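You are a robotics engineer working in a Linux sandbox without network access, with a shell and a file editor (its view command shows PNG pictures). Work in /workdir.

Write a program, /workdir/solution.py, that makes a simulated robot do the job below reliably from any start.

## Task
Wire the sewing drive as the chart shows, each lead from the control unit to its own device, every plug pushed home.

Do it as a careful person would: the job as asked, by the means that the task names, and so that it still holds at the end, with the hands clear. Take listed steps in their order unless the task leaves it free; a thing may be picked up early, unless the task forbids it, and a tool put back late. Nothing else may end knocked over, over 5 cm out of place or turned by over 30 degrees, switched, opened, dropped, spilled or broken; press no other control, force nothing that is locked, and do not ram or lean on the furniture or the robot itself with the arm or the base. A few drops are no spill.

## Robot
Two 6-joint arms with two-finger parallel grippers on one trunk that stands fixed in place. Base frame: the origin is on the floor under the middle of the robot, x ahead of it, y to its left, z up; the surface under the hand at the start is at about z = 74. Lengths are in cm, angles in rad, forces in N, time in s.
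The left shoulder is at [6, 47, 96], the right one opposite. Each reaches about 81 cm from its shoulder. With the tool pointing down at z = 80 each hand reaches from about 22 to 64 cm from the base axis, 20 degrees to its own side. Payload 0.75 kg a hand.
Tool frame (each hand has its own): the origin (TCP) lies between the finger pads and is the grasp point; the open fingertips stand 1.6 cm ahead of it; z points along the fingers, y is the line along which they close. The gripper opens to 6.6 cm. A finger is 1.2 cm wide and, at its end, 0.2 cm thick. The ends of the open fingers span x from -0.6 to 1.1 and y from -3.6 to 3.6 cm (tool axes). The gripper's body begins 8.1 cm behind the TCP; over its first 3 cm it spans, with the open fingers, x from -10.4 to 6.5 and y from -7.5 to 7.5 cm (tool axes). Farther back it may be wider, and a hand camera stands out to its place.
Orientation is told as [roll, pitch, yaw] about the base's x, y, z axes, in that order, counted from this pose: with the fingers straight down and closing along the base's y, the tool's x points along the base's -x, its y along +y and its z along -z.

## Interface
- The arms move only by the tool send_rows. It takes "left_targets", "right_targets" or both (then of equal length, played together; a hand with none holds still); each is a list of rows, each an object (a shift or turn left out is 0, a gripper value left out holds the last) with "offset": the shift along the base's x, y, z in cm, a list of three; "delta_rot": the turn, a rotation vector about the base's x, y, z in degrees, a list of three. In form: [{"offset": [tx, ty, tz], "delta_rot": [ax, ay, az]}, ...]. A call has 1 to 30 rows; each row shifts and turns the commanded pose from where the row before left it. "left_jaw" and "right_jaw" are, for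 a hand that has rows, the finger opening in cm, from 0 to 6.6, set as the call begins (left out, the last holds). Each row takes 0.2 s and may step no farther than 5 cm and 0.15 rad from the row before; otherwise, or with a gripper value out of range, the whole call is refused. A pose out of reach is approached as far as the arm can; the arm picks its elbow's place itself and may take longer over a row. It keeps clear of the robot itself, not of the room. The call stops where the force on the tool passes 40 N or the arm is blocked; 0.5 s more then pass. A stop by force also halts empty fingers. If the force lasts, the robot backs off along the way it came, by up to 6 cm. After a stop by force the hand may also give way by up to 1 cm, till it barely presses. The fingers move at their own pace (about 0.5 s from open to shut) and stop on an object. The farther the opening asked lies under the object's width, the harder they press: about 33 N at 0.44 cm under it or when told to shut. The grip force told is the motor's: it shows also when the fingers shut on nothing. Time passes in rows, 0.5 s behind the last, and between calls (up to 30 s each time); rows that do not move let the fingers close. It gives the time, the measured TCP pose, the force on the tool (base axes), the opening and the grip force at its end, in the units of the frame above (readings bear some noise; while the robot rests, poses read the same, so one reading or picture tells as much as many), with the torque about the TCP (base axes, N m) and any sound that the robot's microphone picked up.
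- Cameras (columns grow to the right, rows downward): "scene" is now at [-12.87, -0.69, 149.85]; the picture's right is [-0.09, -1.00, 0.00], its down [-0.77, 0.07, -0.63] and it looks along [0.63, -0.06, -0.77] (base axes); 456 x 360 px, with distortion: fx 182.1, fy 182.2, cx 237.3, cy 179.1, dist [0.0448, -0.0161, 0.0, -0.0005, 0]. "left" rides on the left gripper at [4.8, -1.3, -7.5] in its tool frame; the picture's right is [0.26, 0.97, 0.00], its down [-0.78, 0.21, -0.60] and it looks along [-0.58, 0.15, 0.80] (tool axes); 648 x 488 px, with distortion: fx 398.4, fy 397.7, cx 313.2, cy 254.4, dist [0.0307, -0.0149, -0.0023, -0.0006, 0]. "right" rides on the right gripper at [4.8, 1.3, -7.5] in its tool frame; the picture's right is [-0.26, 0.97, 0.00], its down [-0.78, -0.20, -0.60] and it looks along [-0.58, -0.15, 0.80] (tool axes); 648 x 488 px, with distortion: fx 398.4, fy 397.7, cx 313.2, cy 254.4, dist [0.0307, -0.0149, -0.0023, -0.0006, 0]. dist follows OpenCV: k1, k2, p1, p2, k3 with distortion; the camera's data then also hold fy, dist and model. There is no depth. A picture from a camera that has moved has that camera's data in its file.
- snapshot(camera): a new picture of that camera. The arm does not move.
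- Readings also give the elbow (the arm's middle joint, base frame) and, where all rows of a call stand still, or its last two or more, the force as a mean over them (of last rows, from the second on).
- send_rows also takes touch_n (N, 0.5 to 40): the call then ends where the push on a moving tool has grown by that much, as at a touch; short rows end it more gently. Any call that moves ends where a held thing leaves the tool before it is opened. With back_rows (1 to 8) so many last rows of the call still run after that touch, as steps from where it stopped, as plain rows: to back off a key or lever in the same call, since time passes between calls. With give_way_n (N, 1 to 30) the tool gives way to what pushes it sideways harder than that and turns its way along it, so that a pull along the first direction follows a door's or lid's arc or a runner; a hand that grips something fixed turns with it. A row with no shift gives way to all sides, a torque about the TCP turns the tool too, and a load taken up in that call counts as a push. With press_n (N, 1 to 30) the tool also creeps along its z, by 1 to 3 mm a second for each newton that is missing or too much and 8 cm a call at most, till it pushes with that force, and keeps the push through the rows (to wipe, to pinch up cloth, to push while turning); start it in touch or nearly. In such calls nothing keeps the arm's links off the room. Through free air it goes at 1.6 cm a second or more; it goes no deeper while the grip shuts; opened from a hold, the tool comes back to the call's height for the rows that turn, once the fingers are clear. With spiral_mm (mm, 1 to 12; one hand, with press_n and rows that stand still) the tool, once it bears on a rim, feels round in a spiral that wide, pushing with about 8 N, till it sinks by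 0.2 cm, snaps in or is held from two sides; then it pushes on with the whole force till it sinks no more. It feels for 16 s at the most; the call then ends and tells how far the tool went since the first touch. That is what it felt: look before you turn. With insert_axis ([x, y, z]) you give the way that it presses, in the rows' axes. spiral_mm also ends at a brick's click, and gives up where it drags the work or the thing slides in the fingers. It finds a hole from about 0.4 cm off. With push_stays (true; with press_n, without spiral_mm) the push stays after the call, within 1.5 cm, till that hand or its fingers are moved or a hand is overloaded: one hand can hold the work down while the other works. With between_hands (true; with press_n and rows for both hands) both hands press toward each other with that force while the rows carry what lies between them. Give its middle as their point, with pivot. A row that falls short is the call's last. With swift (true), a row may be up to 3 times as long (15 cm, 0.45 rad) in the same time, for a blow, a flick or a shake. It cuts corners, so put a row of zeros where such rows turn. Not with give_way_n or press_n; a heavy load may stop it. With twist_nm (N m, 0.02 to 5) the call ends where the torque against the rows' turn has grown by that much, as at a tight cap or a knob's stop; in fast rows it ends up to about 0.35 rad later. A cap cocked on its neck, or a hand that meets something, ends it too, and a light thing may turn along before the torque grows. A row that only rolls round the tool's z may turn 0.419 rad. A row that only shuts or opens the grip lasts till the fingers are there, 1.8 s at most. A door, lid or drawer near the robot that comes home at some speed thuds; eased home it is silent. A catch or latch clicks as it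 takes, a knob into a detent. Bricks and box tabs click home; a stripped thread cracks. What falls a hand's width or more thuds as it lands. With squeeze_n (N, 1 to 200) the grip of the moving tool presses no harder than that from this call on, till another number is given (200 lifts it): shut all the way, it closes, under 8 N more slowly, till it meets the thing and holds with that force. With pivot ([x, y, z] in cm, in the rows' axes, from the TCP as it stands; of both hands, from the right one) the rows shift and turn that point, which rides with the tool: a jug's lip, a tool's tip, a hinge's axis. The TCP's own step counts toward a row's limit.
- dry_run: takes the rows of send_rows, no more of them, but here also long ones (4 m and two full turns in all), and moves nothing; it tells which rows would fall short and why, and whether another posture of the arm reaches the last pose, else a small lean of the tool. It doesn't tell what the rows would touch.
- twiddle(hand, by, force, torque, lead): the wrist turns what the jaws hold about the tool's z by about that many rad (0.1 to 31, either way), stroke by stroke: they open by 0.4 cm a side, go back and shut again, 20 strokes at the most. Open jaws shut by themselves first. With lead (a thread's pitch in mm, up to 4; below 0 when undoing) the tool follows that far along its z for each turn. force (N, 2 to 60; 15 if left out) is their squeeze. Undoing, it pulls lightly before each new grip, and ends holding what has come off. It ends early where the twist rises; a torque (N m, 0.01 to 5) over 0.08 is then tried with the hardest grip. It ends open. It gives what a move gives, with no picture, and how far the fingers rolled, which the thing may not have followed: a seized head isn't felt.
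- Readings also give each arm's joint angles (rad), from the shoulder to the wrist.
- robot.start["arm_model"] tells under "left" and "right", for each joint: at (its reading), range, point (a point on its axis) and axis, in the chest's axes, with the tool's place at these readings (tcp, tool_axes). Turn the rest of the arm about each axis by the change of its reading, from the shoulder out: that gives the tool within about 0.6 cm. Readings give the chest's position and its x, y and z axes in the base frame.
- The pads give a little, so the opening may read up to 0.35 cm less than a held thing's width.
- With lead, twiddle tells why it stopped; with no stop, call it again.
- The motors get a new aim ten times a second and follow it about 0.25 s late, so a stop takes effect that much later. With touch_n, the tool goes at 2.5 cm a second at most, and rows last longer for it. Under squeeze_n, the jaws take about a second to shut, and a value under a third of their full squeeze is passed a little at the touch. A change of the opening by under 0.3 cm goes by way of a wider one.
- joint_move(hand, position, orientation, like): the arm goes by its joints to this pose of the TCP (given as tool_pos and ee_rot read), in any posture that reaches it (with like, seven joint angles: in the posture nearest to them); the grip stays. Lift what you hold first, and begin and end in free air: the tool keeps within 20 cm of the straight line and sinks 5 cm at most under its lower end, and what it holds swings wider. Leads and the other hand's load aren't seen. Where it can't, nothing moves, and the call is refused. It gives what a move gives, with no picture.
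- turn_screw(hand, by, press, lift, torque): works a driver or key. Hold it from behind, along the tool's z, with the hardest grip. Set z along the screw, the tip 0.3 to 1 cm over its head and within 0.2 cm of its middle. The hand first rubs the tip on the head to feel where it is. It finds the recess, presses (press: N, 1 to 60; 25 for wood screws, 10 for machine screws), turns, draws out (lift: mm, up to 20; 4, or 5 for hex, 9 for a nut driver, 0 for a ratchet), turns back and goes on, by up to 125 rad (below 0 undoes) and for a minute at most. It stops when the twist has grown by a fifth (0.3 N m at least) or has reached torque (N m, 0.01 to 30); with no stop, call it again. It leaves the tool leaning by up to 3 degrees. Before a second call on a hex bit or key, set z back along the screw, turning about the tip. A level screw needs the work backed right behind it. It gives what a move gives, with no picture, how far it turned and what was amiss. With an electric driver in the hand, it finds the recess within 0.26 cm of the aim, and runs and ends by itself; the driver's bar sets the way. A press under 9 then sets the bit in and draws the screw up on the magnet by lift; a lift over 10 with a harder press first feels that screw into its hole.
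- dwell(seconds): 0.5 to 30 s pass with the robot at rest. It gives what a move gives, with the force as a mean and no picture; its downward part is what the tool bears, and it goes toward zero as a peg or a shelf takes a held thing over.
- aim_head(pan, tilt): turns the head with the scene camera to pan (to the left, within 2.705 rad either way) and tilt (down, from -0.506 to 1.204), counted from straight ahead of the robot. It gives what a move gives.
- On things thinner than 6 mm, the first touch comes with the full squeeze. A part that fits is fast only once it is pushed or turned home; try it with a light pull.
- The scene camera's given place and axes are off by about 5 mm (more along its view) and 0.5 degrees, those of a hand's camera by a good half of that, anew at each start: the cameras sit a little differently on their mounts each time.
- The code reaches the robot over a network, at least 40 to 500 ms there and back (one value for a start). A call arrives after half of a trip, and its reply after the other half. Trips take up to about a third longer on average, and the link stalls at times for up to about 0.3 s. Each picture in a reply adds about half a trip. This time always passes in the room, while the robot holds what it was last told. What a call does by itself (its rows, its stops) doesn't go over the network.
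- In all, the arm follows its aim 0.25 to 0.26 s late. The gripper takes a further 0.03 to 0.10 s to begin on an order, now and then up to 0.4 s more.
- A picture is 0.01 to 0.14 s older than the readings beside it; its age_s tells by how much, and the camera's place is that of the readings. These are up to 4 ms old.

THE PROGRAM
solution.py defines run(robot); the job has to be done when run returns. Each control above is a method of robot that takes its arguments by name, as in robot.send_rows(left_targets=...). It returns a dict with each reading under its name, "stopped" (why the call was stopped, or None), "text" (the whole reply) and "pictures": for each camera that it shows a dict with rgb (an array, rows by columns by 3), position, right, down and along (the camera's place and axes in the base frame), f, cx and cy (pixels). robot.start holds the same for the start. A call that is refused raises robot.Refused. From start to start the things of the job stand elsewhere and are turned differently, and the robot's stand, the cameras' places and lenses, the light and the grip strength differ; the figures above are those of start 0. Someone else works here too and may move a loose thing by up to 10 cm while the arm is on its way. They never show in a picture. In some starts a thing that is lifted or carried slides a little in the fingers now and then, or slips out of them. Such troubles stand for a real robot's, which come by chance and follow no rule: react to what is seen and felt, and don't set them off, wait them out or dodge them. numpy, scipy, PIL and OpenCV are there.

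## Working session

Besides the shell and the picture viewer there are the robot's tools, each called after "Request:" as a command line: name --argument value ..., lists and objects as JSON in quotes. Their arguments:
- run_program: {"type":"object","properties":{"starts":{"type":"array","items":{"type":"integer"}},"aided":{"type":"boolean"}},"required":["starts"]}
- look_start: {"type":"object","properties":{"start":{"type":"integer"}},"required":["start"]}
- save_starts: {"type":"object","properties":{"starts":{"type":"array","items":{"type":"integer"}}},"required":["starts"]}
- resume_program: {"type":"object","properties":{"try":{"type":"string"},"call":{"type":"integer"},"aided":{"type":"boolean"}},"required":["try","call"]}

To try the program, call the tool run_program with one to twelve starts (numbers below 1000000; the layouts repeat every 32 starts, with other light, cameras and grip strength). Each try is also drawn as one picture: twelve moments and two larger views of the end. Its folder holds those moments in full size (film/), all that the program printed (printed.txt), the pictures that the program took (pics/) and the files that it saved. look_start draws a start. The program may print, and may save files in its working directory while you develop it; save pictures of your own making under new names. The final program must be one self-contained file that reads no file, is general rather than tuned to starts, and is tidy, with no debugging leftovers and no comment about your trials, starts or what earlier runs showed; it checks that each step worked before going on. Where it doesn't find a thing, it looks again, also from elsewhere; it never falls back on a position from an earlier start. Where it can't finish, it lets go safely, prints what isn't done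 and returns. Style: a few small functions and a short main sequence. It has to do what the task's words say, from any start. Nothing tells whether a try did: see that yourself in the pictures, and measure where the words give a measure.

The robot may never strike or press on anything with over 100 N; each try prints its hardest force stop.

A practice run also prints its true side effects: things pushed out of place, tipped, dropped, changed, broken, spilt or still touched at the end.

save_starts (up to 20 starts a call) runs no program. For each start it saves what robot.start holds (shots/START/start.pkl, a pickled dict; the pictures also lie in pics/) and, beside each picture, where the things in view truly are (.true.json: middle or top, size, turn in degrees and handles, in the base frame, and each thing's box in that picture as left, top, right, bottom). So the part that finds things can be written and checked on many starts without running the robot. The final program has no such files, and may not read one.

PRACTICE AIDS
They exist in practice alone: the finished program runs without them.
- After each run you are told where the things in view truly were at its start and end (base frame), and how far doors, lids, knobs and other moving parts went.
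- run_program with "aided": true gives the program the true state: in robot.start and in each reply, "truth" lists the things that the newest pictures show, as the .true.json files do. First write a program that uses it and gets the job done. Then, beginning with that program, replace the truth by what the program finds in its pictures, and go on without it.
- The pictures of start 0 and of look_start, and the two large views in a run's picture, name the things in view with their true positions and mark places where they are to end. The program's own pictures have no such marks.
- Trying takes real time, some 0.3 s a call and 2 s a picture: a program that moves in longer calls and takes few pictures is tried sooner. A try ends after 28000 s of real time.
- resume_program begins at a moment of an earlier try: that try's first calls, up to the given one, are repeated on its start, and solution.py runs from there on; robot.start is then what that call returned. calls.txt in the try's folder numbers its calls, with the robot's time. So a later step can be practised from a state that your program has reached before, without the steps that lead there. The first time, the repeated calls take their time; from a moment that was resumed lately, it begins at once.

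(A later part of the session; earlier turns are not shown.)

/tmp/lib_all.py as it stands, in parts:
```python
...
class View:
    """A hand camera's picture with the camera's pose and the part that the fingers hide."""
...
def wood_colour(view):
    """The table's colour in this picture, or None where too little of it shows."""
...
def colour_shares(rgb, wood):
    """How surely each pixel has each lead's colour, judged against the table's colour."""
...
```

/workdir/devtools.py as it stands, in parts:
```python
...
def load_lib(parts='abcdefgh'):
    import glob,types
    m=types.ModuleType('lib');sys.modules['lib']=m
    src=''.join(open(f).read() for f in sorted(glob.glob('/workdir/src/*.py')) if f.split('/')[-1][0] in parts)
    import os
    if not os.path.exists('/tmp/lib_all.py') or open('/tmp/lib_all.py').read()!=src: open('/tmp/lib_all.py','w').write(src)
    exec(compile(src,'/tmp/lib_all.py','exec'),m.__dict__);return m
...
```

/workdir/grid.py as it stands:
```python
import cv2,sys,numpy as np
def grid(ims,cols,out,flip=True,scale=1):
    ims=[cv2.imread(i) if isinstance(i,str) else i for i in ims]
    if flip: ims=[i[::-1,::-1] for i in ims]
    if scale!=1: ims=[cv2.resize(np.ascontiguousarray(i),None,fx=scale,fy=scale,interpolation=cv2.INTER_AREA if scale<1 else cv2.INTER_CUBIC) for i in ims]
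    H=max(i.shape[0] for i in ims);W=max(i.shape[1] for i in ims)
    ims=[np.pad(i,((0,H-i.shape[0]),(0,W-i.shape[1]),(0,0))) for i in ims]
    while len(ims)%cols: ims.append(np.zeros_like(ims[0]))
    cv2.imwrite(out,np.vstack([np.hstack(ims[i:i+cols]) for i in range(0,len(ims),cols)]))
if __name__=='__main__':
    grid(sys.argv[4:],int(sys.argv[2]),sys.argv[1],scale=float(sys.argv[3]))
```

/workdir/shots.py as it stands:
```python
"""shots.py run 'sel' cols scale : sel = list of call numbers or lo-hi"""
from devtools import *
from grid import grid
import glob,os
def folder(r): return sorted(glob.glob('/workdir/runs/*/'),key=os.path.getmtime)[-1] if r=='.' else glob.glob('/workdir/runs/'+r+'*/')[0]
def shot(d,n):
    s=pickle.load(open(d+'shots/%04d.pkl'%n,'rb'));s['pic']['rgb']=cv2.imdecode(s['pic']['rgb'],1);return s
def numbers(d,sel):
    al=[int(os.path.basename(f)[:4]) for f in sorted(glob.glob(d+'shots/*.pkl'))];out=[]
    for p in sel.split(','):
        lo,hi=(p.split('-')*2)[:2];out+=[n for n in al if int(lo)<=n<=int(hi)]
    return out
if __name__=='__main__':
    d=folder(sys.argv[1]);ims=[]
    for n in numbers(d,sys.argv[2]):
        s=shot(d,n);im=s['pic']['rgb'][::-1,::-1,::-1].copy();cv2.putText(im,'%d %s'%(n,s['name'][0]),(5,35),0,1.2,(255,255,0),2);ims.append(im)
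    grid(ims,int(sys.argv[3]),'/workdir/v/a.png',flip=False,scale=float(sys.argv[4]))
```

Request:
run_program --starts '[0,1,3,4,5,6,7,8]' --aided true

```text
start 0: the program ran to its end; ended at 978 s after 601 calls; force stops 4, the hardest at 40 N; side effects: none; picture: runs/015_start0/film.png
truly, at the start (base frame, cm): yellow lead middle [39.9, -23.1, 74.3]; yellow plug middle [36.1, -36.6, 74.7], turned 172.0 degrees; yellow plug middle [39.9, -37.1, 74.7], turned 172.0 degrees; red lead middle [32.7, -40.9, 74.3]; red plug middle [25.5, -30.2, 74.7], turned 26.0 degrees; red plug middle [28.9, -28.5, 74.7], turned 25.0 degrees; blue lead middle [45.7, 16.1, 74.3]; blue plug middle [42.0, 4.8, 74.7], turned 147.0 degrees; blue plug middle [45.2, 2.8, 74.7], turned 147.0 degrees; green lead middle [32.2, 25.0, 74.3]; green plug middle [28.0, 38.3, 74.7], turned 10.0 degrees; green plug middle [31.8, 39.0, 74.7], turned 10.0 degrees; white lead middle [31.1, -18.2, 74.3]; white plug middle [37.5, -7.0, 74.7], turned -38.0 degrees; white plug middle [40.5, -9.3, 74.7], turned -38.0 degrees; wiring chart middle [64.9, -11.5, 87.3], turned -90.0 degrees
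truly, at the end (base frame, cm): yellow lead middle [41.3, 13.4, 75.9]; yellow plug middle [47.0, 30.0, 77.2], turned 91.0 degrees; red lead middle [42.2, 1.8, 77.2]; red plug middle [45.6, 15.4, 77.2], turned -88.0 degrees; red plug middle [45.8, -3.0, 77.2], turned -82.0 degrees; blue lead middle [40.1, 2.5, 75.0]; blue plug middle [46.1, -7.0, 77.2], turned -90.0 degrees; blue plug middle [46.3, 1.6, 74.7], turned 171.0 degrees; green lead middle [37.2, -23.2, 77.2]; green plug middle [46.9, -37.5, 77.2], turned -91.0 degrees; white lead middle [42.0, -26.8, 77.1]; white plug middle [45.9, -46.3, 77.2], turned -94.0 degrees
the left arm fell short: stopped in row 4 (left hand): the force on the tool passed its limit at 40 N (the readings are from after the stop); the commanded pose is now the measured one
the right arm fell short: stopped in row 4 (right hand): the force on the tool passed its limit at 40 N (the readings are from after the stop); the commanded pose is now the measured one
the blue lead is not in the panel socket of the device

start 1: the program ran to its end; ended at 859 s after 485 calls; force stops 2, the hardest at 40 N; side effects: none; picture: runs/015_start1/film.png
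truly, at the start (base frame, cm): yellow lead middle [38.9, -20.2, 74.4]; yellow plug middle [41.8, -33.2, 74.7], turned -157.0 degrees; yellow plug middle [45.5, -33.0, 74.7], turned -156.0 degrees; red lead middle [32.6, -17.7, 74.3]; red plug middle [30.8, -5.4, 74.7], turned -17.0 degrees; red plug middle [36.5, -4.7, 74.7], turned 4.0 degrees; blue lead middle [37.3, 30.2, 74.4]; blue plug middle [34.6, 17.3, 74.7], turned 171.0 degrees; blue plug middle [37.5, 17.2, 74.7], turned 174.0 degrees; green lead middle [34.8, 33.6, 74.3]; green plug middle [37.2, 47.5, 74.7], turned -17.0 degrees; green plug middle [40.7, 46.0, 74.8], turned -16.0 degrees; white lead middle [28.8, -5.9, 74.3]; white plug middle [32.0, 4.8, 74.7], turned 2.0 degrees; white plug middle [35.8, 5.0, 74.7], turned 2.0 degrees; wiring chart middle [64.9, -1.5, 87.3], turned -90.0 degrees
truly, at the end (base frame, cm): yellow lead middle [41.2, 27.3, 76.6]; yellow plug middle [46.7, 11.4, 77.2], turned -90.0 degrees; yellow plug middle [46.9, 40.0, 77.2], turned -86.0 degrees; red lead middle [34.2, 14.4, 75.3]; red plug middle [45.9, 25.5, 77.2], turned -90.0 degrees; red plug middle [45.9, 7.1, 77.1], turned -88.0 degrees; blue lead middle [35.5, -10.3, 75.3]; blue plug middle [46.0, -17.1, 77.2], turned -87.0 degrees; blue plug middle [46.1, 3.0, 77.2], turned -89.0 degrees; green lead middle [40.9, -16.4, 77.4]; green plug middle [47.0, -1.2, 77.2], turned -90.0 degrees; green plug middle [46.9, -27.5, 77.2], turned -90.0 degrees; white lead middle [40.1, -20.7, 75.7]; white plug middle [45.9, -36.4, 77.3], turned -92.0 degrees; white plug middle [46.0, -5.4, 77.2], turned -91.0 degrees
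the right arm fell short: stopped in row 3 (right hand): the force on the tool passed its limit at 40 N (the readings are from after the stop); the commanded pose is now the measured one
the left arm fell short: stopped in row 4 (left hand): the force on the tool passed its limit at 40 N (the readings are from after the stop); the commanded pose is now the measured one
all plugs are home

start 3: the program ran to its end; ended at 1151 s after 710 calls; force stops 27, the hardest at 196 N; side effects: sd yellow lead is still touched; picture: runs/015_start3/film.png
truly, at the start (base frame, cm): yellow lead middle [48.4, -23.1, 74.3]; yellow plug middle [46.0, -36.6, 74.7], turned 172.0 degrees; yellow plug middle [49.7, -37.1, 74.7], turned 172.0 degrees; red lead middle [32.1, -34.4, 74.3]; red plug middle [28.6, -21.9, 74.7], turned 7.0 degrees; red plug middle [32.4, -21.5, 74.7], turned 7.0 degrees; blue lead middle [47.3, 29.6, 74.3]; blue plug middle [41.0, 18.0, 74.7], turned 160.0 degrees; blue plug middle [44.6, 16.7, 74.7], turned 160.0 degrees; green lead middle [38.7, 26.7, 74.3]; green plug middle [36.2, 39.8, 74.7], turned 15.0 degrees; green plug middle [39.9, 40.8, 74.7], turned 15.0 degrees; white lead middle [36.2, -6.9, 74.3]; white plug middle [28.8, 3.7, 74.7], turned 26.0 degrees; white plug middle [32.3, 5.4, 74.7], turned 26.0 degrees
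truly, at the end (base frame, cm): yellow lead middle [40.5, -8.0, 82.6]; yellow plug middle [36.3, -13.1, 76.1], turned -147.0 degrees; yellow plug middle [51.9, 6.3, 77.2], turned -86.0 degrees; red lead middle [48.5, 14.0, 77.8]; red plug middle [50.9, 2.3, 77.1], turned -93.0 degrees; red plug middle [50.9, 20.5, 77.1], turned 88.0 degrees; blue lead middle [41.4, -10.5, 75.3]; blue plug middle [51.1, -2.1, 77.2], turned -87.0 degrees; blue plug middle [50.8, -21.8, 77.2], turned -97.0 degrees; green lead middle [39.0, 27.0, 74.3]; green plug middle [36.2, 39.9, 74.7], turned 17.0 degrees; green plug middle [39.9, 40.9, 74.7], turned 22.0 degrees; white lead middle [42.5, -22.2, 81.4]; white plug middle [50.7, -41.2, 77.3], turned -101.0 degrees; white plug middle [43.8, -8.4, 76.3], turned -98.0 degrees; wiring chart middle [69.9, -6.5, 87.3], turned -90.0 degrees
 readings are from after the stop); the commanded pose is now the measured one
the right arm fell short: stopped in row 3 (right hand): the force on the tool passed its limit at 48 N (the readings are from after the stop); the commanded pose is now the measured one
the right arm fell short: stopped in row 3 (right hand): the force on the tool passed its limit at 48 N (the readings are from after the stop); the commanded pose is now the measured one
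the right arm fell short: stopped in row 3 (right hand): the force on the tool passed its limit at 48 N (the readings are from after the stop); the commanded pose is now the measured one
the right arm fell short: stopped in row 3 (right hand): the force on the tool passed its limit at 52 N (the readings are from after the stop); the commanded pose is now the measured one
the right arm fell short: stopped in row 3 (right hand): the force on the tool passed its limit at 51 N (the readings are from after the stop); the commanded pose is now the measured one
the right arm fell short: stopped in row 3 (right hand): the force on the tool passed its limit at 52 N (the readings are from after the stop); the commanded pose is now the measured one
the right arm fell short: stopped in row 3 (right hand): the force on the tool passed its limit at 50 N (the readings are from after the stop); the commanded pose is now the measured one
the right arm fell short: stopped in row 3 (right hand): the force on the tool passed its limit at 58 N (the readings are from after the stop); the commanded pose is now the measured one
the right arm fell short: stopped in row 3 (right hand): the force on the tool passed its limit at 60 N (the readings are from after the stop); the commanded pose is now the measured one
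the right arm fell short: stopped in row 3 (right hand): the force on the tool passed its limit at 57 N (the readings are from after the stop); the commanded pose is now the measured one
the right arm fell short: stopped in row 3 (right hand): the force on the tool passed its limit at 50 N (the readings are from after the stop); the commanded pose is now the measured one
the right arm fell short: stopped in row 3 (right hand): the force on the tool passed its limit at 61 N (the readings are from after the stop); the commanded pose is now the measured one
the yellow lead is not in the pedal socket of the device
the green lead is not in the needle socket of the control unit
the green lead is not in the needle socket of the device

start 4: the program ran to its end; ended at 1149 s after 738 calls; force stops 5, the hardest at 40 N; side effects: none; picture: runs/015_start4/film.png
truly, at the start (base frame, cm): yellow lead middle [41.6, -21.4, 74.3]; yellow plug middle [45.1, -35.4, 74.7], turned -158.0 degrees; yellow plug middle [48.7, -32.9, 74.7], turned -163.0 degrees; red lead middle [41.3, -14.3, 74.5]; red plug middle [41.8, -1.6, 74.7], turned -7.0 degrees; red plug middle [45.5, -1.9, 74.7], turned -11.0 degrees; blue lead middle [37.2, 40.4, 74.3]; blue plug middle [39.4, 27.5, 74.7], turned -162.0 degrees; blue plug middle [43.0, 28.6, 74.7], turned -162.0 degrees; green lead middle [47.4, 43.5, 74.3]; green plug middle [42.6, 56.6, 74.7], turned 13.0 degrees; green plug middle [46.3, 57.4, 74.7], turned 13.0 degrees; white lead middle [27.9, -3.6, 74.2]; white plug middle [32.9, 8.3, 74.7], turned -31.0 degrees; white plug middle [36.1, 6.4, 74.7], turned -31.0 degrees; wiring chart middle [69.9, 3.5, 87.3], turned -90.0 degrees
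truly, at the end (base frame, cm): yellow lead middle [46.5, 27.8, 75.9]; yellow plug middle [52.0, 16.4, 77.2], turned -91.0 degrees; yellow plug middle [51.9, 45.0, 77.2], turned -89.0 degrees; red lead middle [41.1, 13.1, 75.4]; red plug middle [50.7, 12.8, 77.1], turned -107.0 degrees; red plug middle [50.6, 13.2, 74.8], turned -34.0 degrees; blue lead middle [46.1, -3.3, 77.0]; blue plug middle [51.1, -12.0, 77.1], turned 90.0 degrees; blue plug middle [51.1, 8.0, 77.2], turned -92.0 degrees; green lead middle [41.5, -7.8, 75.2]; green plug middle [51.9, -22.5, 77.2], turned -90.0 degrees; green plug middle [52.0, 3.8, 77.2], turned -90.0 degrees; white lead middle [43.8, -15.8, 76.1]; white plug middle [51.0, -0.4, 77.2], turned 91.0 degrees; white plug middle [50.9, -31.4, 77.2], turned 89.0 degrees
the blue plug is not seen between the fingers
the right arm fell short: out of reach
the right arm fell short: out of reach
the right arm fell short: out of reach
the right arm fell short: out of reach
the right arm fell short: out of reach
the right arm fell short: out of reach
the right arm fell short: out of reach
the white plug sits too awkwardly in the fingers
the red lead is not in the motor socket of the device

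start 5: the program ran to its end; ended at 1478 s after 1171 calls; force stops 33, the hardest at 40 N; side effects: none; picture: runs/015_start5/film.png
truly, at the start (base frame, cm): yellow lead middle [42.6, -25.7, 74.3]; yellow plug middle [40.6, -39.5, 74.7], turned 180.0 degrees; yellow plug middle [44.4, -39.5, 74.7], turned 179.0 degrees; red lead middle [37.0, -22.9, 74.3]; red plug middle [38.1, -10.1, 74.7], turned -13.0 degrees; red plug middle [41.7, -10.9, 74.7], turned -16.0 degrees; blue lead middle [42.2, 19.9, 74.3]; blue plug middle [45.8, 7.3, 74.7], turned -156.0 degrees; blue plug middle [49.3, 8.8, 74.7], turned -156.0 degrees; green lead middle [43.8, 32.4, 74.3]; green plug middle [38.3, 45.2, 74.7], turned 16.0 degrees; green plug middle [42.0, 46.2, 74.7], turned 16.0 degrees; white lead middle [33.3, -12.7, 74.3]; white plug middle [30.2, -1.0, 74.7], turned 22.0 degrees; white plug middle [33.7, 0.4, 74.7], turned 22.0 degrees; wiring chart middle [69.9, -6.5, 87.3], turned -90.0 degrees
truly, at the end (base frame, cm): yellow lead middle [48.0, 19.4, 76.8]; yellow plug middle [52.0, 6.4, 77.2], turned -90.0 degrees; yellow plug middle [51.8, 35.0, 77.2], turned -28.0 degrees; red lead middle [40.7, 11.2, 75.4]; red plug middle [50.9, 20.5, 77.2], turned -89.0 degrees; blue lead middle [48.6, -6.8, 76.7]; blue plug middle [51.1, -2.0, 77.2], turned -90.0 degrees; blue plug middle [51.1, -21.9, 77.2], turned 89.0 degrees; green lead middle [45.3, -22.2, 75.6]; green plug middle [52.0, -32.5, 77.2], turned -91.0 degrees; green plug middle [52.0, -6.2, 77.2], turned -90.0 degrees; white lead middle [46.8, -27.0, 76.3]; white plug middle [50.6, -10.5, 77.3], turned -88.0 degrees; white plug middle [51.0, -41.4, 77.2], turned -91.0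 degrees
are from after the stop); the commanded pose is now the measured one
the left arm fell short: stopped in row 4 (left hand): the force on the tool passed its limit at 40 N (the readings are from after the stop); the commanded pose is now the measured one
the left arm fell short: stopped in row 4 (left hand): the force on the tool passed its limit at 40 N (the readings are from after the stop); the commanded pose is now the measured one
the left arm fell short: stopped in row 4 (left hand): the force on the tool passed its limit at 40 N (the readings are from after the stop); the commanded pose is now the measured one
the left arm fell short: stopped in row 4 (left hand): the force on the tool passed its limit at 40 N (the readings are from after the stop); the commanded pose is now the measured one
the right arm fell short: stopped in row 5 (right hand): the force on the tool passed its limit at 40 N (the readings are from after the stop); the commanded pose is now the measured one
the right arm fell short: stopped in row 4 (right hand): the force on the tool passed its limit at 40 N (the readings are from after the stop); the commanded pose is now the measured one
the right arm fell short: stopped in row 6 (right hand): the force on the tool passed its limit at 40 N (the readings are from after the stop); the commanded pose is now the measured one
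the right arm fell short: something holds it back
the right arm fell short: something holds it back
the right arm fell short: something holds it back
the right arm fell short: something holds it back
the right arm fell short: something holds it back
the right arm fell short: something holds it back
the right arm fell short: something holds it back
the right arm fell short: something holds it back
the right arm fell short: something holds it back
the right arm fell short: something holds it back
the right arm fell short: something holds it back
the right arm fell short: stopped in row 4 (right hand): the force on the tool passed its limit at 40 N (the readings are from after the stop); the commanded pose is now the measured one
the right arm fell short: stopped in row 4 (right hand): the force on the tool passed its limit at 40 N (the readings are from after the stop); the commanded pose is now the measured one
the right arm fell short: stopped in row 5 (right hand): the force on the tool passed its limit at 40 N (the readings are from after the stop); the commanded pose is now the measured one
all plugs are home

start 6: the program ran to its end; ended at 799 s after 454 calls; force stops 0; side effects: none; picture: runs/015_start6/film.png
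truly, at the start (base frame, cm): yellow lead middle [47.8, -17.6, 74.4]; yellow plug middle [44.4, -31.0, 74.7], turned 177.0 degrees; yellow plug middle [48.1, -31.7, 74.7], turned 178.0 degrees; red lead middle [33.8, -40.5, 74.3]; red plug middle [32.3, -27.6, 74.7], turned -1.0 degrees; red plug middle [36.1, -27.7, 74.7], turned -1.0 degrees; blue lead middle [41.5, 30.8, 74.3]; blue plug middle [39.9, 17.8, 74.7], turned -179.0 degrees; blue plug middle [43.7, 17.9, 74.7], turned -179.0 degrees; green lead middle [26.9, 12.1, 74.2]; green plug middle [28.7, 25.9, 74.7], turned -15.0 degrees; green plug middle [32.4, 24.9, 74.7], turned -15.0 degrees; white lead middle [43.5, -14.2, 74.3]; white plug middle [38.8, -2.0, 74.7], turned 13.0 degrees; white plug middle [42.2, -1.6, 74.7], turned 13.0 degrees
truly, at the end (base frame, cm): yellow lead middle [46.1, 16.5, 76.8]; yellow plug middle [51.9, 6.4, 77.2], turned -89.0 degrees; yellow plug middle [52.0, 35.0, 77.2], turned -89.0 degrees; blue lead middle [44.7, 6.5, 75.0]; blue plug middle [50.1, -5.1, 74.7], turned -152.0 degrees; blue plug middle [51.0, -1.9, 77.2], turned -92.0 degrees; green lead middle [46.5, -22.9, 76.0]; green plug middle [52.0, -32.5, 77.2], turned -90.0 degrees; green plug middle [51.9, -6.2, 77.2], turned -89.0 degrees; white lead middle [46.7, -19.9, 76.8]; white plug middle [45.7, 3.7, 75.3], turned -28.0 degrees; white plug middle [50.9, -41.2, 77.3], turned -99.0 degrees
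the left arm fell short: out of reach
the left arm fell short: out of reach
the right arm fell short: out of reach
the left arm fell short: out of reach
the left arm fell short: out of reach
the left arm fell short: out of reach
the fingers did not close on the blue plug alone
the right arm fell short: something holds it back
the red lead is not in the motor socket of the control unit
the red lead is not in the motor socket of the device
the blue lead is not in the panel socket of the device

start 7: the program ran to its end; ended at 807 s after 524 calls; force stops 1, the hardest at 40 N; side effects: none; picture: runs/015_start7/film.png
truly, at the start (base frame, cm): yellow lead middle [33.3, -14.6, 74.3]; yellow plug middle [40.5, -26.7, 74.7], turned -142.0 degrees; yellow plug middle [43.3, -24.2, 74.7], turned -142.0 degrees; red lead middle [31.9, -26.5, 74.3]; red plug middle [24.3, -16.1, 74.7], turned 28.0 degrees; red plug middle [27.6, -14.3, 74.7], turned 28.0 degrees; blue lead middle [38.1, 35.9, 74.4]; blue plug middle [39.9, 25.5, 74.7], turned -155.0 degrees; blue plug middle [43.3, 27.1, 74.7], turned -155.0 degrees; green lead middle [33.4, 32.4, 74.3]; green plug middle [32.7, 46.4, 74.7], turned -5.0 degrees; green plug middle [36.5, 46.1, 74.7], turned -5.0 degrees; white lead middle [33.3, -4.4, 74.4]; white plug middle [30.4, 8.1, 74.7], turned 9.0 degrees; white plug middle [33.7, 8.6, 74.7], turned 5.0 degrees; wiring chart middle [64.1, -4.6, 87.3], turned -88.0 degrees
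truly, at the end (base frame, cm): yellow lead middle [36.8, 23.9, 75.9]; yellow plug middle [47.0, 40.0, 77.2], turned -89.0 degrees; yellow plug middle [47.0, 11.4, 77.2], turned -90.0 degrees; red lead middle [26.0, 5.3, 71.1]; red plug middle [45.9, 7.2, 77.2], turned -90.0 degrees; blue lead middle [38.9, -16.0, 75.9]; blue plug middle [46.1, -17.0, 77.2], turned 90.0 degrees; blue plug middle [43.9, -1.0, 75.0], turned -57.0 degrees; green lead middle [40.3, -16.6, 77.1]; green plug middle [47.0, -27.5, 77.2], turned 90.0 degrees; green plug middle [47.0, -1.2, 77.2], turned 90.0 degrees; white lead middle [41.3, -21.3, 77.3]; white plug middle [45.9, -5.5, 77.2], turned -87.0 degrees; white plug middle [45.9, -36.4, 77.2], turned -90.0 degrees
the right arm fell short: out of reach
the white plug is no longer where it was seen
the right arm fell short: stopped in row 24 (right hand): the force on the tool passed its limit at 40 N (the readings are from after the stop); the commanded pose is now the measured one
the red lead is not in the motor socket of the device

start 8: the program ran to its end; ended at 1136 s after 858 calls; force stops 12, the hardest at 43 N; side effects: none; picture: runs/015_start8/film.png
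truly, at the start (base frame, cm): yellow lead middle [41.8, -12.0, 74.8]; yellow plug middle [43.5, -20.6, 74.7], turned -146.0 degrees; yellow plug middle [46.6, -18.5, 74.7], turned -146.0 degrees; red lead middle [38.7, -19.1, 74.3]; red plug middle [38.3, -6.2, 74.7], turned -7.0 degrees; red plug middle [42.0, -6.5, 74.7], turned -6.0 degrees; blue lead middle [48.0, 28.8, 74.3]; blue plug middle [46.1, 14.9, 74.7], turned 180.0 degrees; blue plug middle [50.3, 17.0, 74.7], turned 171.0 degrees; green lead middle [45.7, 37.2, 74.5]; green plug middle [39.0, 47.7, 74.7], turned 10.0 degrees; green plug middle [42.1, 52.0, 74.7], turned 20.0 degrees; white lead middle [33.9, 4.1, 74.3]; white plug middle [28.7, 15.9, 74.7], turned 16.0 degrees; white plug middle [32.3, 17.0, 74.7], turned 16.0 degrees; wiring chart middle [69.9, -1.5, 87.3], turned -90.0 degrees
truly, at the end (base frame, cm): yellow lead middle [49.6, 26.5, 77.1]; yellow plug middle [52.0, 40.0, 77.2], turned -89.0 degrees; yellow plug middle [52.0, 11.4, 77.2], turned 91.0 degrees; red lead middle [38.8, 15.9, 75.5]; red plug middle [50.6, 25.5, 77.4], turned -90.0 degrees; red plug middle [50.9, 7.2, 77.1], turned -90.0 degrees; blue lead middle [46.4, 0.1, 76.5]; blue plug middle [51.0, 3.1, 77.2], turned -94.0 degrees; blue plug middle [51.1, -16.9, 77.1], turned -91.0 degrees; green lead middle [45.0, -16.4, 76.8]; green plug middle [52.0, -27.5, 77.2], turned -89.0 degrees; green plug middle [51.9, -1.2, 77.2], turned -90.0 degrees; white lead middle [44.6, -21.2, 75.8]; white plug middle [50.9, -5.5, 77.2], turned -86.0 degrees; white plug middle [51.0, -36.4, 77.2], turned -92.0 degrees
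the right arm fell short: stopped in row 10 (right hand): the force on the tool passed its limit at 40 N (the readings are from after the stop); the commanded pose is now the measured one
the right arm fell short: stopped in row 9 (right hand): the force on the tool passed its limit at 40 N (the readings are from after the stop); the commanded pose is now the measured one
the left arm fell short: stopped in row 5 (left hand): the force on the tool passed its limit at 40 N (the readings are from after the stop); the commanded pose is now the measured one
the yellow plug is no longer where it was seen
the yellow plug is no longer where it was seen
the yellow plug is no longer where it was seen
the fingers did not close on the red plug alone
the left arm fell short: stopped in row 1 (left hand): the force on the tool passed its limit at 43 N (the readings are from after the stop); the commanded pose is now the measured one
the left arm fell short: stopped in row 1 (left hand): the force on the tool passed its limit at 40 N (the readings are from after the stop); the commanded pose is now the measured one
the left arm fell short: stopped in row 5 (left hand): the held thing left the tool; the commanded pose is now the measured one
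the red plug is no longer where it was seen
all plugs are home
```

```bash
cd /workdir && cat > ev.sh <<'EOF'
#!/bin/bash
grep -E "JOB|TROUBLE|HOME|route|Trace|Error" runs/$1*/out.txt | cut -c1-${2:-170}
EOF
chmod +x ev.sh; ./ev.sh 015_start3 | head -60
```

```text
39 JOB left blue cost 18.4 grasp 15.0 -0.95 pitch 40  lean 0.0 crossed  from (-11.4 20.3 0.7 yaw -109) to 0.00
73 HOME blue 0.00
78 JOB left blue cost 15.0 grasp 6.1 -0.10 pitch 28  lean -0.0 crossed  from (-3.3 16.7 0.7 yaw 10) to (-9.0 -6.0 0.7 yaw -59)
94 JOB right blue cost 2.4 grasp 2.4 -0.10 pitch 10  lean 0.0 crossed  from (-8.7 -6.1 0.7 yaw -60) to -20.00
124 HOME blue -20.00
126 JOB right red cost 16.4 grasp 12.8 -0.55 pitch 40  lean -0.0 crossed  from (-24.0 -19.9 0.7 yaw 100) to 4.20
158 HOME red 4.20
163 JOB right red cost 17.6 grasp 9.1 -0.10 pitch 20 back lean 0.0 crossed  from (-10.6 -18.0 0.7 yaw -40) to (-16.5 6.0 0.7 yaw 180)
181 JOB left red cost 9.4 grasp 8.0 -0.55 pitch 10  lean 0.0 crossed  from (-15.6 4.8 0.7 yaw -149) to 22.50
184 TROUBLE the red plug is no longer where it was seen
190 JOB left red cost 16.9 grasp 15.5 -0.10 pitch 0  lean 0.0 crossed  from (-15.7 4.8 0.7 yaw -149) to 22.50
193 TROUBLE the red plug is no longer where it was seen
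199 JOB left red cost 20.7 grasp 18.3 -0.95 pitch 20  lean 0.0 crossed  from (-15.7 4.8 0.7 yaw -149) to 22.50
202 TROUBLE the red plug is no longer where it was seen
208 JOB left red cost 24.2 grasp 22.8 0.35 pitch 10  lean 0.0 crossed  from (-15.6 5.0 0.7 yaw -149) to 22.50
211 TROUBLE the red plug is no longer where it was seen
217 JOB left red cost 26.0 grasp 24.6 -0.55 pitch 0  lean 0.0 crossed  from (-15.7 4.8 0.7 yaw -149) to 22.50
220 TROUBLE the red plug is no longer where it was seen
229 JOB right yellow cost 21.3 grasp 9.1 -0.10 pitch 20 back lean 0.0 crossed  from (-6.4 -33.6 0.8 yaw -100) to (-10.5 -22.0 0.8 yaw 119)
244 JOB right yellow cost 17.7 grasp 5.6 -0.10 pitch 0 back lean 0.0 crossed  from (-15.3 -28.3 0.8 yaw -160) to (-12.0 -22.0 0.8 yaw 119)
258 JOB right yellow cost 12.8 grasp 7.8 -0.10 pitch 20  lean 0.0 crossed  from (-15.3 -27.4 0.8 yaw -170) to 8.40
385 TROUBLE the yellow plug does not go into the pedal socket of the control unit
394 JOB right yellow cost 13.0 grasp 9.6 -0.10 pitch 20  lean 0.0 crossed  from (-6.1 -27.9 0.8 yaw -90) to 8.40
479 TROUBLE the yellow plug sits too awkwardly in the fingers
486 JOB right yellow cost 13.1 grasp 10.2 -0.55 pitch 35  lean 0.0 crossed  from (-7.3 -21.9 0.8 yaw -90) to 8.40
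522 HOME yellow 8.40
526 JOB right yellow cost 15.6 grasp 6.3 -0.10 pitch 10 back lean 0.0 crossed  from (-11.8 -17.7 0.8 yaw -170) to (-21.0 -2.0 0.8 yaw -90)
540 JOB right white cost 7.1 grasp 7.1 -0.10 pitch 20  lean -0.0   from (-21.6 8.1 0.8 yaw 109) to -8.40
566 HOME white -8.40
568 JOB right white cost 10.4 grasp 8.8 -0.10 pitch 28  lean -0.0   from (-26.8 3.3 0.8 yaw 119) to -39.50
570 TROUBLE the white plug is no longer where it was seen
575 JOB right white cost 13.1 grasp 11.4 -0.55 pitch 35  lean -0.0   from (-26.8 3.3 0.8 yaw 119) to -39.50
577 TROUBLE the white plug is no longer where it was seen
582 JOB right red cost 13.8 grasp 6.1 -0.10 pitch 20 back lean 0.0 crossed  from (-12.4 0.8 0.7 yaw -140) to (-19.5 6.0 0.7 yaw 180)
597 JOB left red cost 2.3 grasp 2.3 -0.10 pitch 10  lean 0.0 crossed  from (-19.6 5.9 0.7 yaw -160) to 22.50
627 HOME red 22.50
630 JOB right white cost 14.3 grasp 12.9 0.35 pitch 10  lean -0.0   from (-26.7 3.2 0.8 yaw 119) to -39.50
658 HOME white -39.50
664 JOB right yellow cost 21.6 grasp 13.5 -0.55 pitch 10 back lean -0.0 crossed  from (-11.5 -10.0 0.8 yaw 70) to (-18.0 4.0 0.8 yaw -150)
666 TROUBLE the yellow plug is no longer where it was seen
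671 JOB right yellow cost 21.1 grasp 13.0 -0.10 pitch 20 back lean -0.0 crossed  from (-11.7 -10.2 0.8 yaw 70) to (-18.0 4.0 0.8 yaw -150)
673 TROUBLE the yellow plug is no longer where it was seen
678 JOB right yellow cost 25.3 grasp 17.2 0.35 pitch 0  lean -0.0 crossed  from (-11.7 -10.2 0.8 yaw 70) to (-18.0 4.0 0.8 yaw -150)
687 TROUBLE the right arm fell short: stopped in row 9 (right hand): the force on the tool passed its limit at 196 N (the readings are from after the stop); the commanded
695 TROUBLE outside the right arm fell short: stopped in row 3 (right hand): the force on the tool passed its limit at 40 N (the readings are from after the stop); the co
696 TROUBLE outside the right arm fell short: stopped in row 3 (right hand): the force on the tool passed its limit at 40 N (the readings are from after the stop); the co
697 TROUBLE outside the right arm fell short: stopped in row 3 (right hand): the force on the tool passed its limit at 40 N (the readings are from after the stop); the co
698 TROUBLE outside the right arm fell short: stopped in row 3 (right hand): the force on the tool passed its limit at 44 N (the readings are from after the stop); the co
699 TROUBLE outside the right arm fell short: stopped in row 3 (right hand): the force on the tool passed its limit at 48 N (the readings are from after the stop); the co
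700 TROUBLE outside the right arm fell short: stopped in row 3 (right hand): the force on the tool passed its limit at 48 N (the readings are from after the stop); the co
701 TROUBLE outside the right arm fell short: stopped in row 3 (right hand): the force on the tool passed its limit at 48 N (the readings are from after the stop); the co
702 TROUBLE outside the right arm fell short: stopped in row 3 (right hand): the force on the tool passed its limit at 52 N (the readings are from after the stop); the co
703 TROUBLE outside the right arm fell short: stopped in row 3 (right hand): the force on the tool passed its limit at 51 N (the readings are from after the stop); the co
704 TROUBLE outside the right arm fell short: stopped in row 3 (right hand): the force on the tool passed its limit at 52 N (the readings are from after the stop); the co
705 TROUBLE outside the right arm fell short: stopped in row 3 (right hand): the force on the tool passed its limit at 50 N (the readings are from after the stop); the co
706 TROUBLE outside the right arm fell short: stopped in row 3 (right hand): the force on the tool passed its limit at 58 N (the readings are from after the stop); the co
707 TROUBLE outside the right arm fell short: stopped in row 3 (right hand): the force on the tool passed its limit at 60 N (the readings are from after the stop); the co
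708 TROUBLE outside the right arm fell short: stopped in row 3 (right hand): the force on the tool passed its limit at 57 N (the readings are from after the stop); the co
709 TROUBLE outside the right arm fell short: stopped in row 3 (right hand): the force on the tool passed its limit at 50 N (the readings are from after the stop); the co
```

View /workdir/runs/015_start3/film.png

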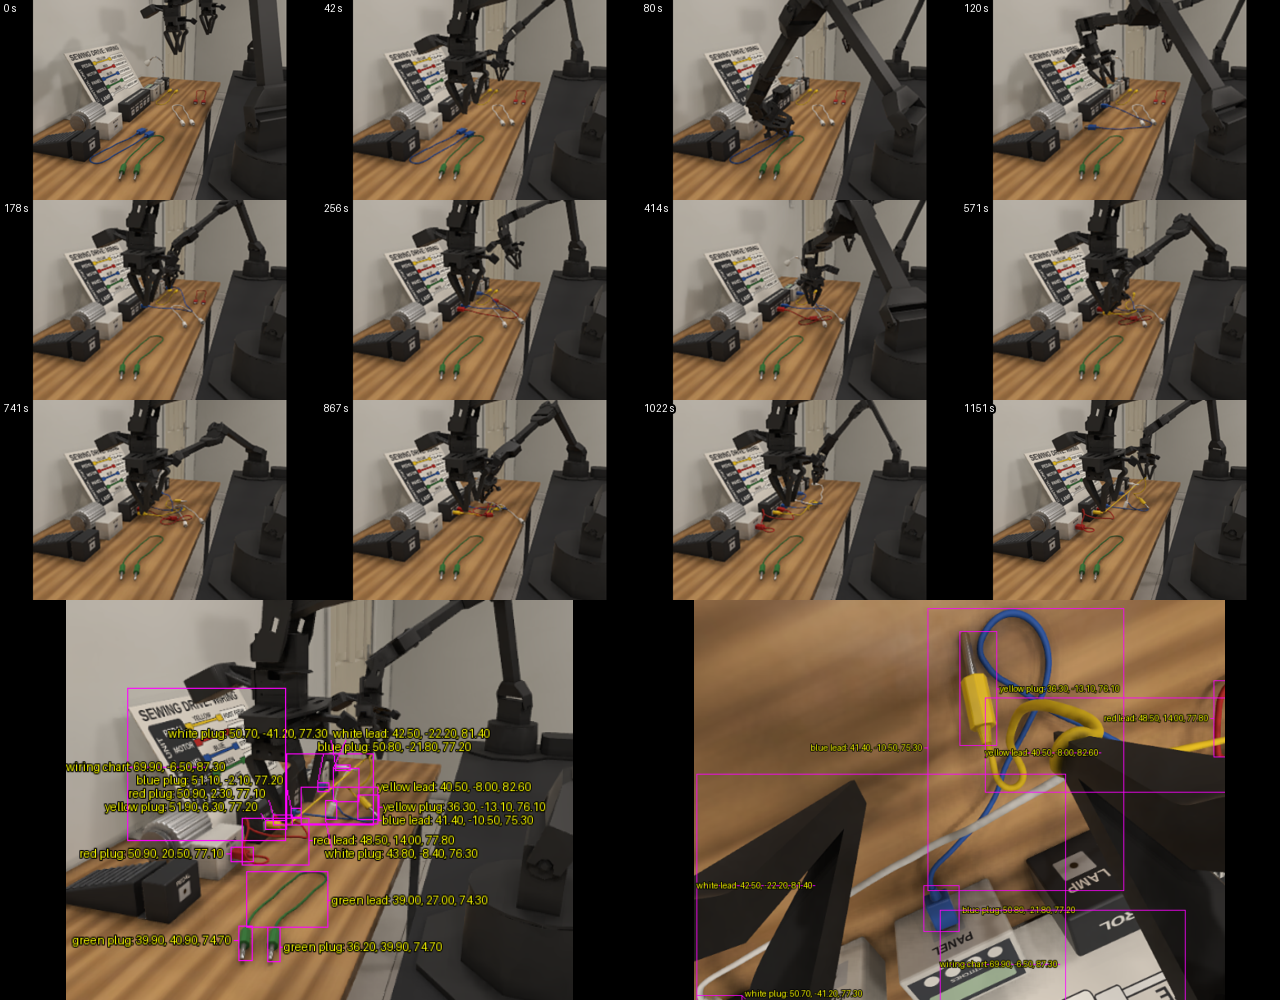

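```bash
cd /workdir && cat > seg.py <<'EOF'
"""seg.py run sel cols scale: picture beside its colour segmentation"""
from shots import *
L=load_lib()
COL={'yellow':(0,255,255),'red':(0,0,255),'green':(0,255,0),'blue':(255,0,0),'white':(255,255,255)}
def view_of(s):
    v=L.View(s['pic'],s['camera'],s['mount'],s['opening']);w=L.wood_colour(v)
    v.wood=s['wood'] if w is None else w
    v.shares=L.colour_shares(v.rgb,v.wood);return v
if __name__=='__main__':
    d=folder(sys.argv[1]);ims=[]
    for n in numbers(d,sys.argv[2]):
        s=shot(d,n);v=view_of(s);im=s['pic']['rgb'][::-1,::-1,::-1].copy();cv2.putText(im,'%d %s'%(n,s['name'][0]),(5,35),0,1.2,(255,255,0),2);ims.append(im)
        m=sum(v.shares[c][...,None]*np.array(COL[c]) for c in COL)+60*v.hidden[...,None];ims.append(np.clip(m,0,255).astype(np.uint8)[::-1,::-1].copy());print(n,v.wood)
    grid(ims,int(sys.argv[3]),'/workdir/v/a.png',flip=False,scale=float(sys.argv[4]))
EOF
sed -n 1,60p runs/015_start3/out.txt | cut -c1-200; python3 seg.py 015_start3 30-42,180-184,568-570 4 0.6
```

```text
3    look left True (-25.0 12.2 16.6 yaw 154) jump [-1.86 -0.04 -0.62 -0.77  0.59  2.55] rt 12
5    look left True (-25.3 10.0 21.1 yaw 164) jump [ 0.07 -0.02  0.12  0.41 -0.22  0.4 ] rt 18
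7    look left True (-13.1 13.4 8.9 yaw 155) jump [ 0.11 -0.3   0.02 -0.39 -0.08  0.05] rt 21
9    look left True (-16.1 16.6 14.0 yaw -141) jump [-0.23  0.19 -0.01  0.23  0.04  0.07] rt 26
11    look left True (-9.7 30.1 9.5 yaw -178) jump [ 0.1  -0.1   0.03 -0.23 -0.06  0.15] rt 29
13    look left True (-15.9 37.8 16.3 yaw 124) jump [-0.02 -0.03  0.01 -0.04  0.03  0.08] rt 32
16    look right True (-26.6 -12.5 15.8 yaw -152) jump [-3.14 -0.21  0.29 -0.43  0.11 -0.68] rt 42
18    look right True (-24.8 -9.8 21.5 yaw -165) jump [-0.06  0.14  0.05  0.07  0.04 -0.1 ] rt 45
20    look right True (-13.1 -13.4 8.1 yaw -154) jump [-0.07 -0.19 -0.17 -0.07 -0.17  0.04] rt 49
22    look right True (-15.5 -16.9 14.2 yaw 141) jump [ 0.19  0.46  0.05 -0.07  0.04 -0.22] rt 54
24    look right True (-9.9 -30.0 9.5 yaw 178) jump [-0.17  0.08 -0.    0.25 -0.03  0.1 ] rt 58
26    look right True (-15.7 -38.2 16.5 yaw -125) jump [ 0.1  -0.11  0.06 -0.32 -0.09  0.06] rt 62
26 chart [24. 24. 24. 39. 72.] ['yellow', 'red', 'blue', 'green', 'white']
28    look right True (-14.2 -39.7 20.3 yaw 179) jump [0.08 0.04 0.01 0.05 0.06 0.01] rt 66
30    look right True (-14.6 -22.3 20.8 yaw 179) jump [ 0.04  0.02  0.01  0.02 -0.02 -0.07] rt 70
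32    look right True (-14.5 -8.6 20.6 yaw 179) jump [ 0.02  0.04  0.01  0.02 -0.05  0.03] rt 75
35    look left True (-15.9 11.9 19.5 yaw -178) jump [ 0.01 -0.07 -0.03  0.15 -0.05  0.02] rt 80
37    look left True (-14.9 26.2 21.2 yaw -179) jump [-0.07 -0.   -0.02  0.06 -0.01 -0.01] rt 84
39    look left True (-15.4 43.2 21.4 yaw 179) jump [-0.08  0.01 -0.01  0.08  0.03 -0.09] rt 87
39 CHECKPOINT cpu 17
39    plugs [('y', '(-2.7 -34.2 0.8 yaw -100)', 0.79), ('y', '(-6.4 -33.4 0.8 yaw -100)', 0.75), ('r', '(-23.8 -19.9 0.7 yaw 100)', 0.87), ('r', '(-20.1 -19.5 0.7 yaw 100)', 0.85), ('b', '(-7.9 18.9 0
39 JOB left blue cost 18.4 grasp 15.0 -0.95 pitch 40  lean 0.0 crossed  from (-11.4 20.3 0.7 yaw -109) to 0.00
41    look left False (-11.8 22.3 3.8 yaw 70) jump [-0.    0.   -0.02 -0.04  0.05  0.09] rt 98
41 hover fit 0.82 [ 0.04 -0.07 -0.02 -0.05 -0.01 -0.01] vs truth [-0.09  0.11 -0.02] pitch -0.0 yaw -0.0
45 down [ 0.24 -0.11  0.32 -0.34 -0.28  0.26]
46 width 1.90
50    look left True (-9.9 -0.2 6.8 yaw 177) jump [ 0.01 -0.    0.04 -0.04  0.01 -0.01] rt 125
50 hold fit True 0.81 [ 0.01  0.09 -0.03  0.16  0.74  0.45] vs truth [-0.07  0.05  0.01] pitch 4.0 yaw -0.3 1.90
53    look left True (-6.9 -0.2 4.5 yaw 179) jump [ 0.04 -0.02 -0.01 -0.05 -0.04  0.01] rt 131
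53 hold fit True 0.79 [ 0.03  0.01 -0.01  0.2  -0.06  0.24] vs truth [-0.    0.01  0.03] pitch -0.1 yaw -0.0 1.90
59 at rim [-0.05  0.07 -0.02 -0.25  0.14  0.19] room 0.19 [-7.5 12.2  3.3]
60   push 1.00 [-1.03  0.05  0.03  0.49 -0.05  0.32] [-11.5  17.9   4.2] None False
61   push 1.00 [-0.93 -0.05 -0.1   0.33  0.13  0.56] [-15.   19.4   5.7] None False
62   push 4.00 [-0.7  -0.04 -0.1   0.23  0.08  0.31] [-7.   2.6  2.6] None False
63   push 4.00 [-0.68 -0.05 -0.09  0.54  0.23  0.22] [-15.7  19.3   4.5] None False
64   push 7.00 [-0.6  -0.03 -0.11  0.61  0.12  0.24] [-18.2  17.6   4.5] None False
65   push 10.00 [-0.46 -0.02 -0.01  0.71 -0.41  0.19] [-15.5  12.3   4.3] None False
66   push 10.00 [-0.43 -0.04 -0.01  0.79 -0.41  0.2 ] [-20.8  20.5   4.5] None False
67   push 13.00 [-0.22 -0.02  0.17  1.13 -1.    0.09] [-20.1  17.6   3.1] None False
68   push 13.00 [-0.11 -0.02  0.19  1.31 -1.25 -0.22] [-22.5  19.6   3.7] None False
69   push 13.00 [-0.04 -0.02  0.19  1.43 -1.32 -0.28] [-22.9  21.1   3.3] None True
73    look left True (-5.5 0.0 8.0 yaw 178) jump [-0.   -0.04 -0.03  0.07 -0.    0.16] rt 160
73 home fit blue 0.00 0.83 [-0.02  0.    0.04  0.91  0.38 -0.27]
73 HOME blue 0.00
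73 CHECKPOINT cpu 22
75    look left True (-9.8 16.2 18.8 yaw 179) jump [-0.03 -0.02  0.04 -0.03  0.16  0.07] rt 174
78    look right True (-14.2 -3.1 16.9 yaw 179) jump [ 0.07  0.    0.03  0.    0.05 -0.06] rt 184
78    plugs [('y', '(-2.7 -34.2 0.8 yaw -100)', 0.79), ('y', '(-6.4 -33.4 0.8 yaw -100)', 0.75), ('r', '(-20.1 -19.5 0.7 yaw 100)', 0.81), ('r', '(-23.8 -19.9 0.7 yaw 100)', 0.87), ('b', '(-3.3 16.7 0
78 JOB left blue cost 15.0 grasp 6.1 -0.10 pitch 28  lean -0.0 crossed  from (-3.3 16.7 0.7 yaw 10) to (-9.0 -6.0 0.7 yaw -59)
81    look left True (-5.0 16.4 3.2 yaw -172) jump [ 0.04  0.01 -0.07 -0.01 -0.01 -0.01] rt 196
81 hover fit 0.95 [-0.05  0.1  -0.   -0.05 -0.23  3.45] vs truth [ 0.06  0.07 -0.  ] pitch -0.2 yaw 0.5
85 down [ 0.32 -0.15  0.3  -0.57 -0.36  0.09]
86 width 1.93
94    look right True (-11.7 -9.4 16.6 yaw 179) jump [ 0.1   0.03  0.02 -0.01  0.07 -0.05] rt 228
94 CHECKPOINT cpu 33
94    plugs [('y', '(-2.7 -34.2 0.8 yaw -100)', 0.79), ('y', '(-6.4 -33.4 0.8 yaw -100)', 0.75), ('r', '(-20.1 -19.5 0.7 yaw 100)', 0.84), ('r', '(-23.8 -19.9 0.7 yaw 100)', 0.8), ('b', '(-8.7 -6.1 0.
94 JOB right blue cost 2.4 grasp 2.4 -0.10 pitch 10  lean 0.0 crossed  from (-8.7 -6.1 0.7 yaw -60) to -20.00
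96    look right True (-8.5 -6.0 4.8 yaw 119) jump [-0.04  0.05  0.02  0.02  0.    0.11] rt 234
96 hover fit 0.80 [-0.11 -0.06  0.06  3.64 -0.42 -2.88] vs truth [ 0.02 -0.01 -0.12] pitch 11.9 yaw 1.2
100 down [-0.02 -0.05 -0.05 -0.04  0.38 -0.1 ]
30 [156. 114.  73.]
32 [148. 108.  69.]
35 [170. 124.  80.]
37 [165. 120.  78.]
39 [180. 131.  85.]
41 [146. 106.  69.]
181 [159. 113.  71.]
184 [133.  93.  59.]
568 [150. 108.  69.]
570 [155. 112.  71.]
```

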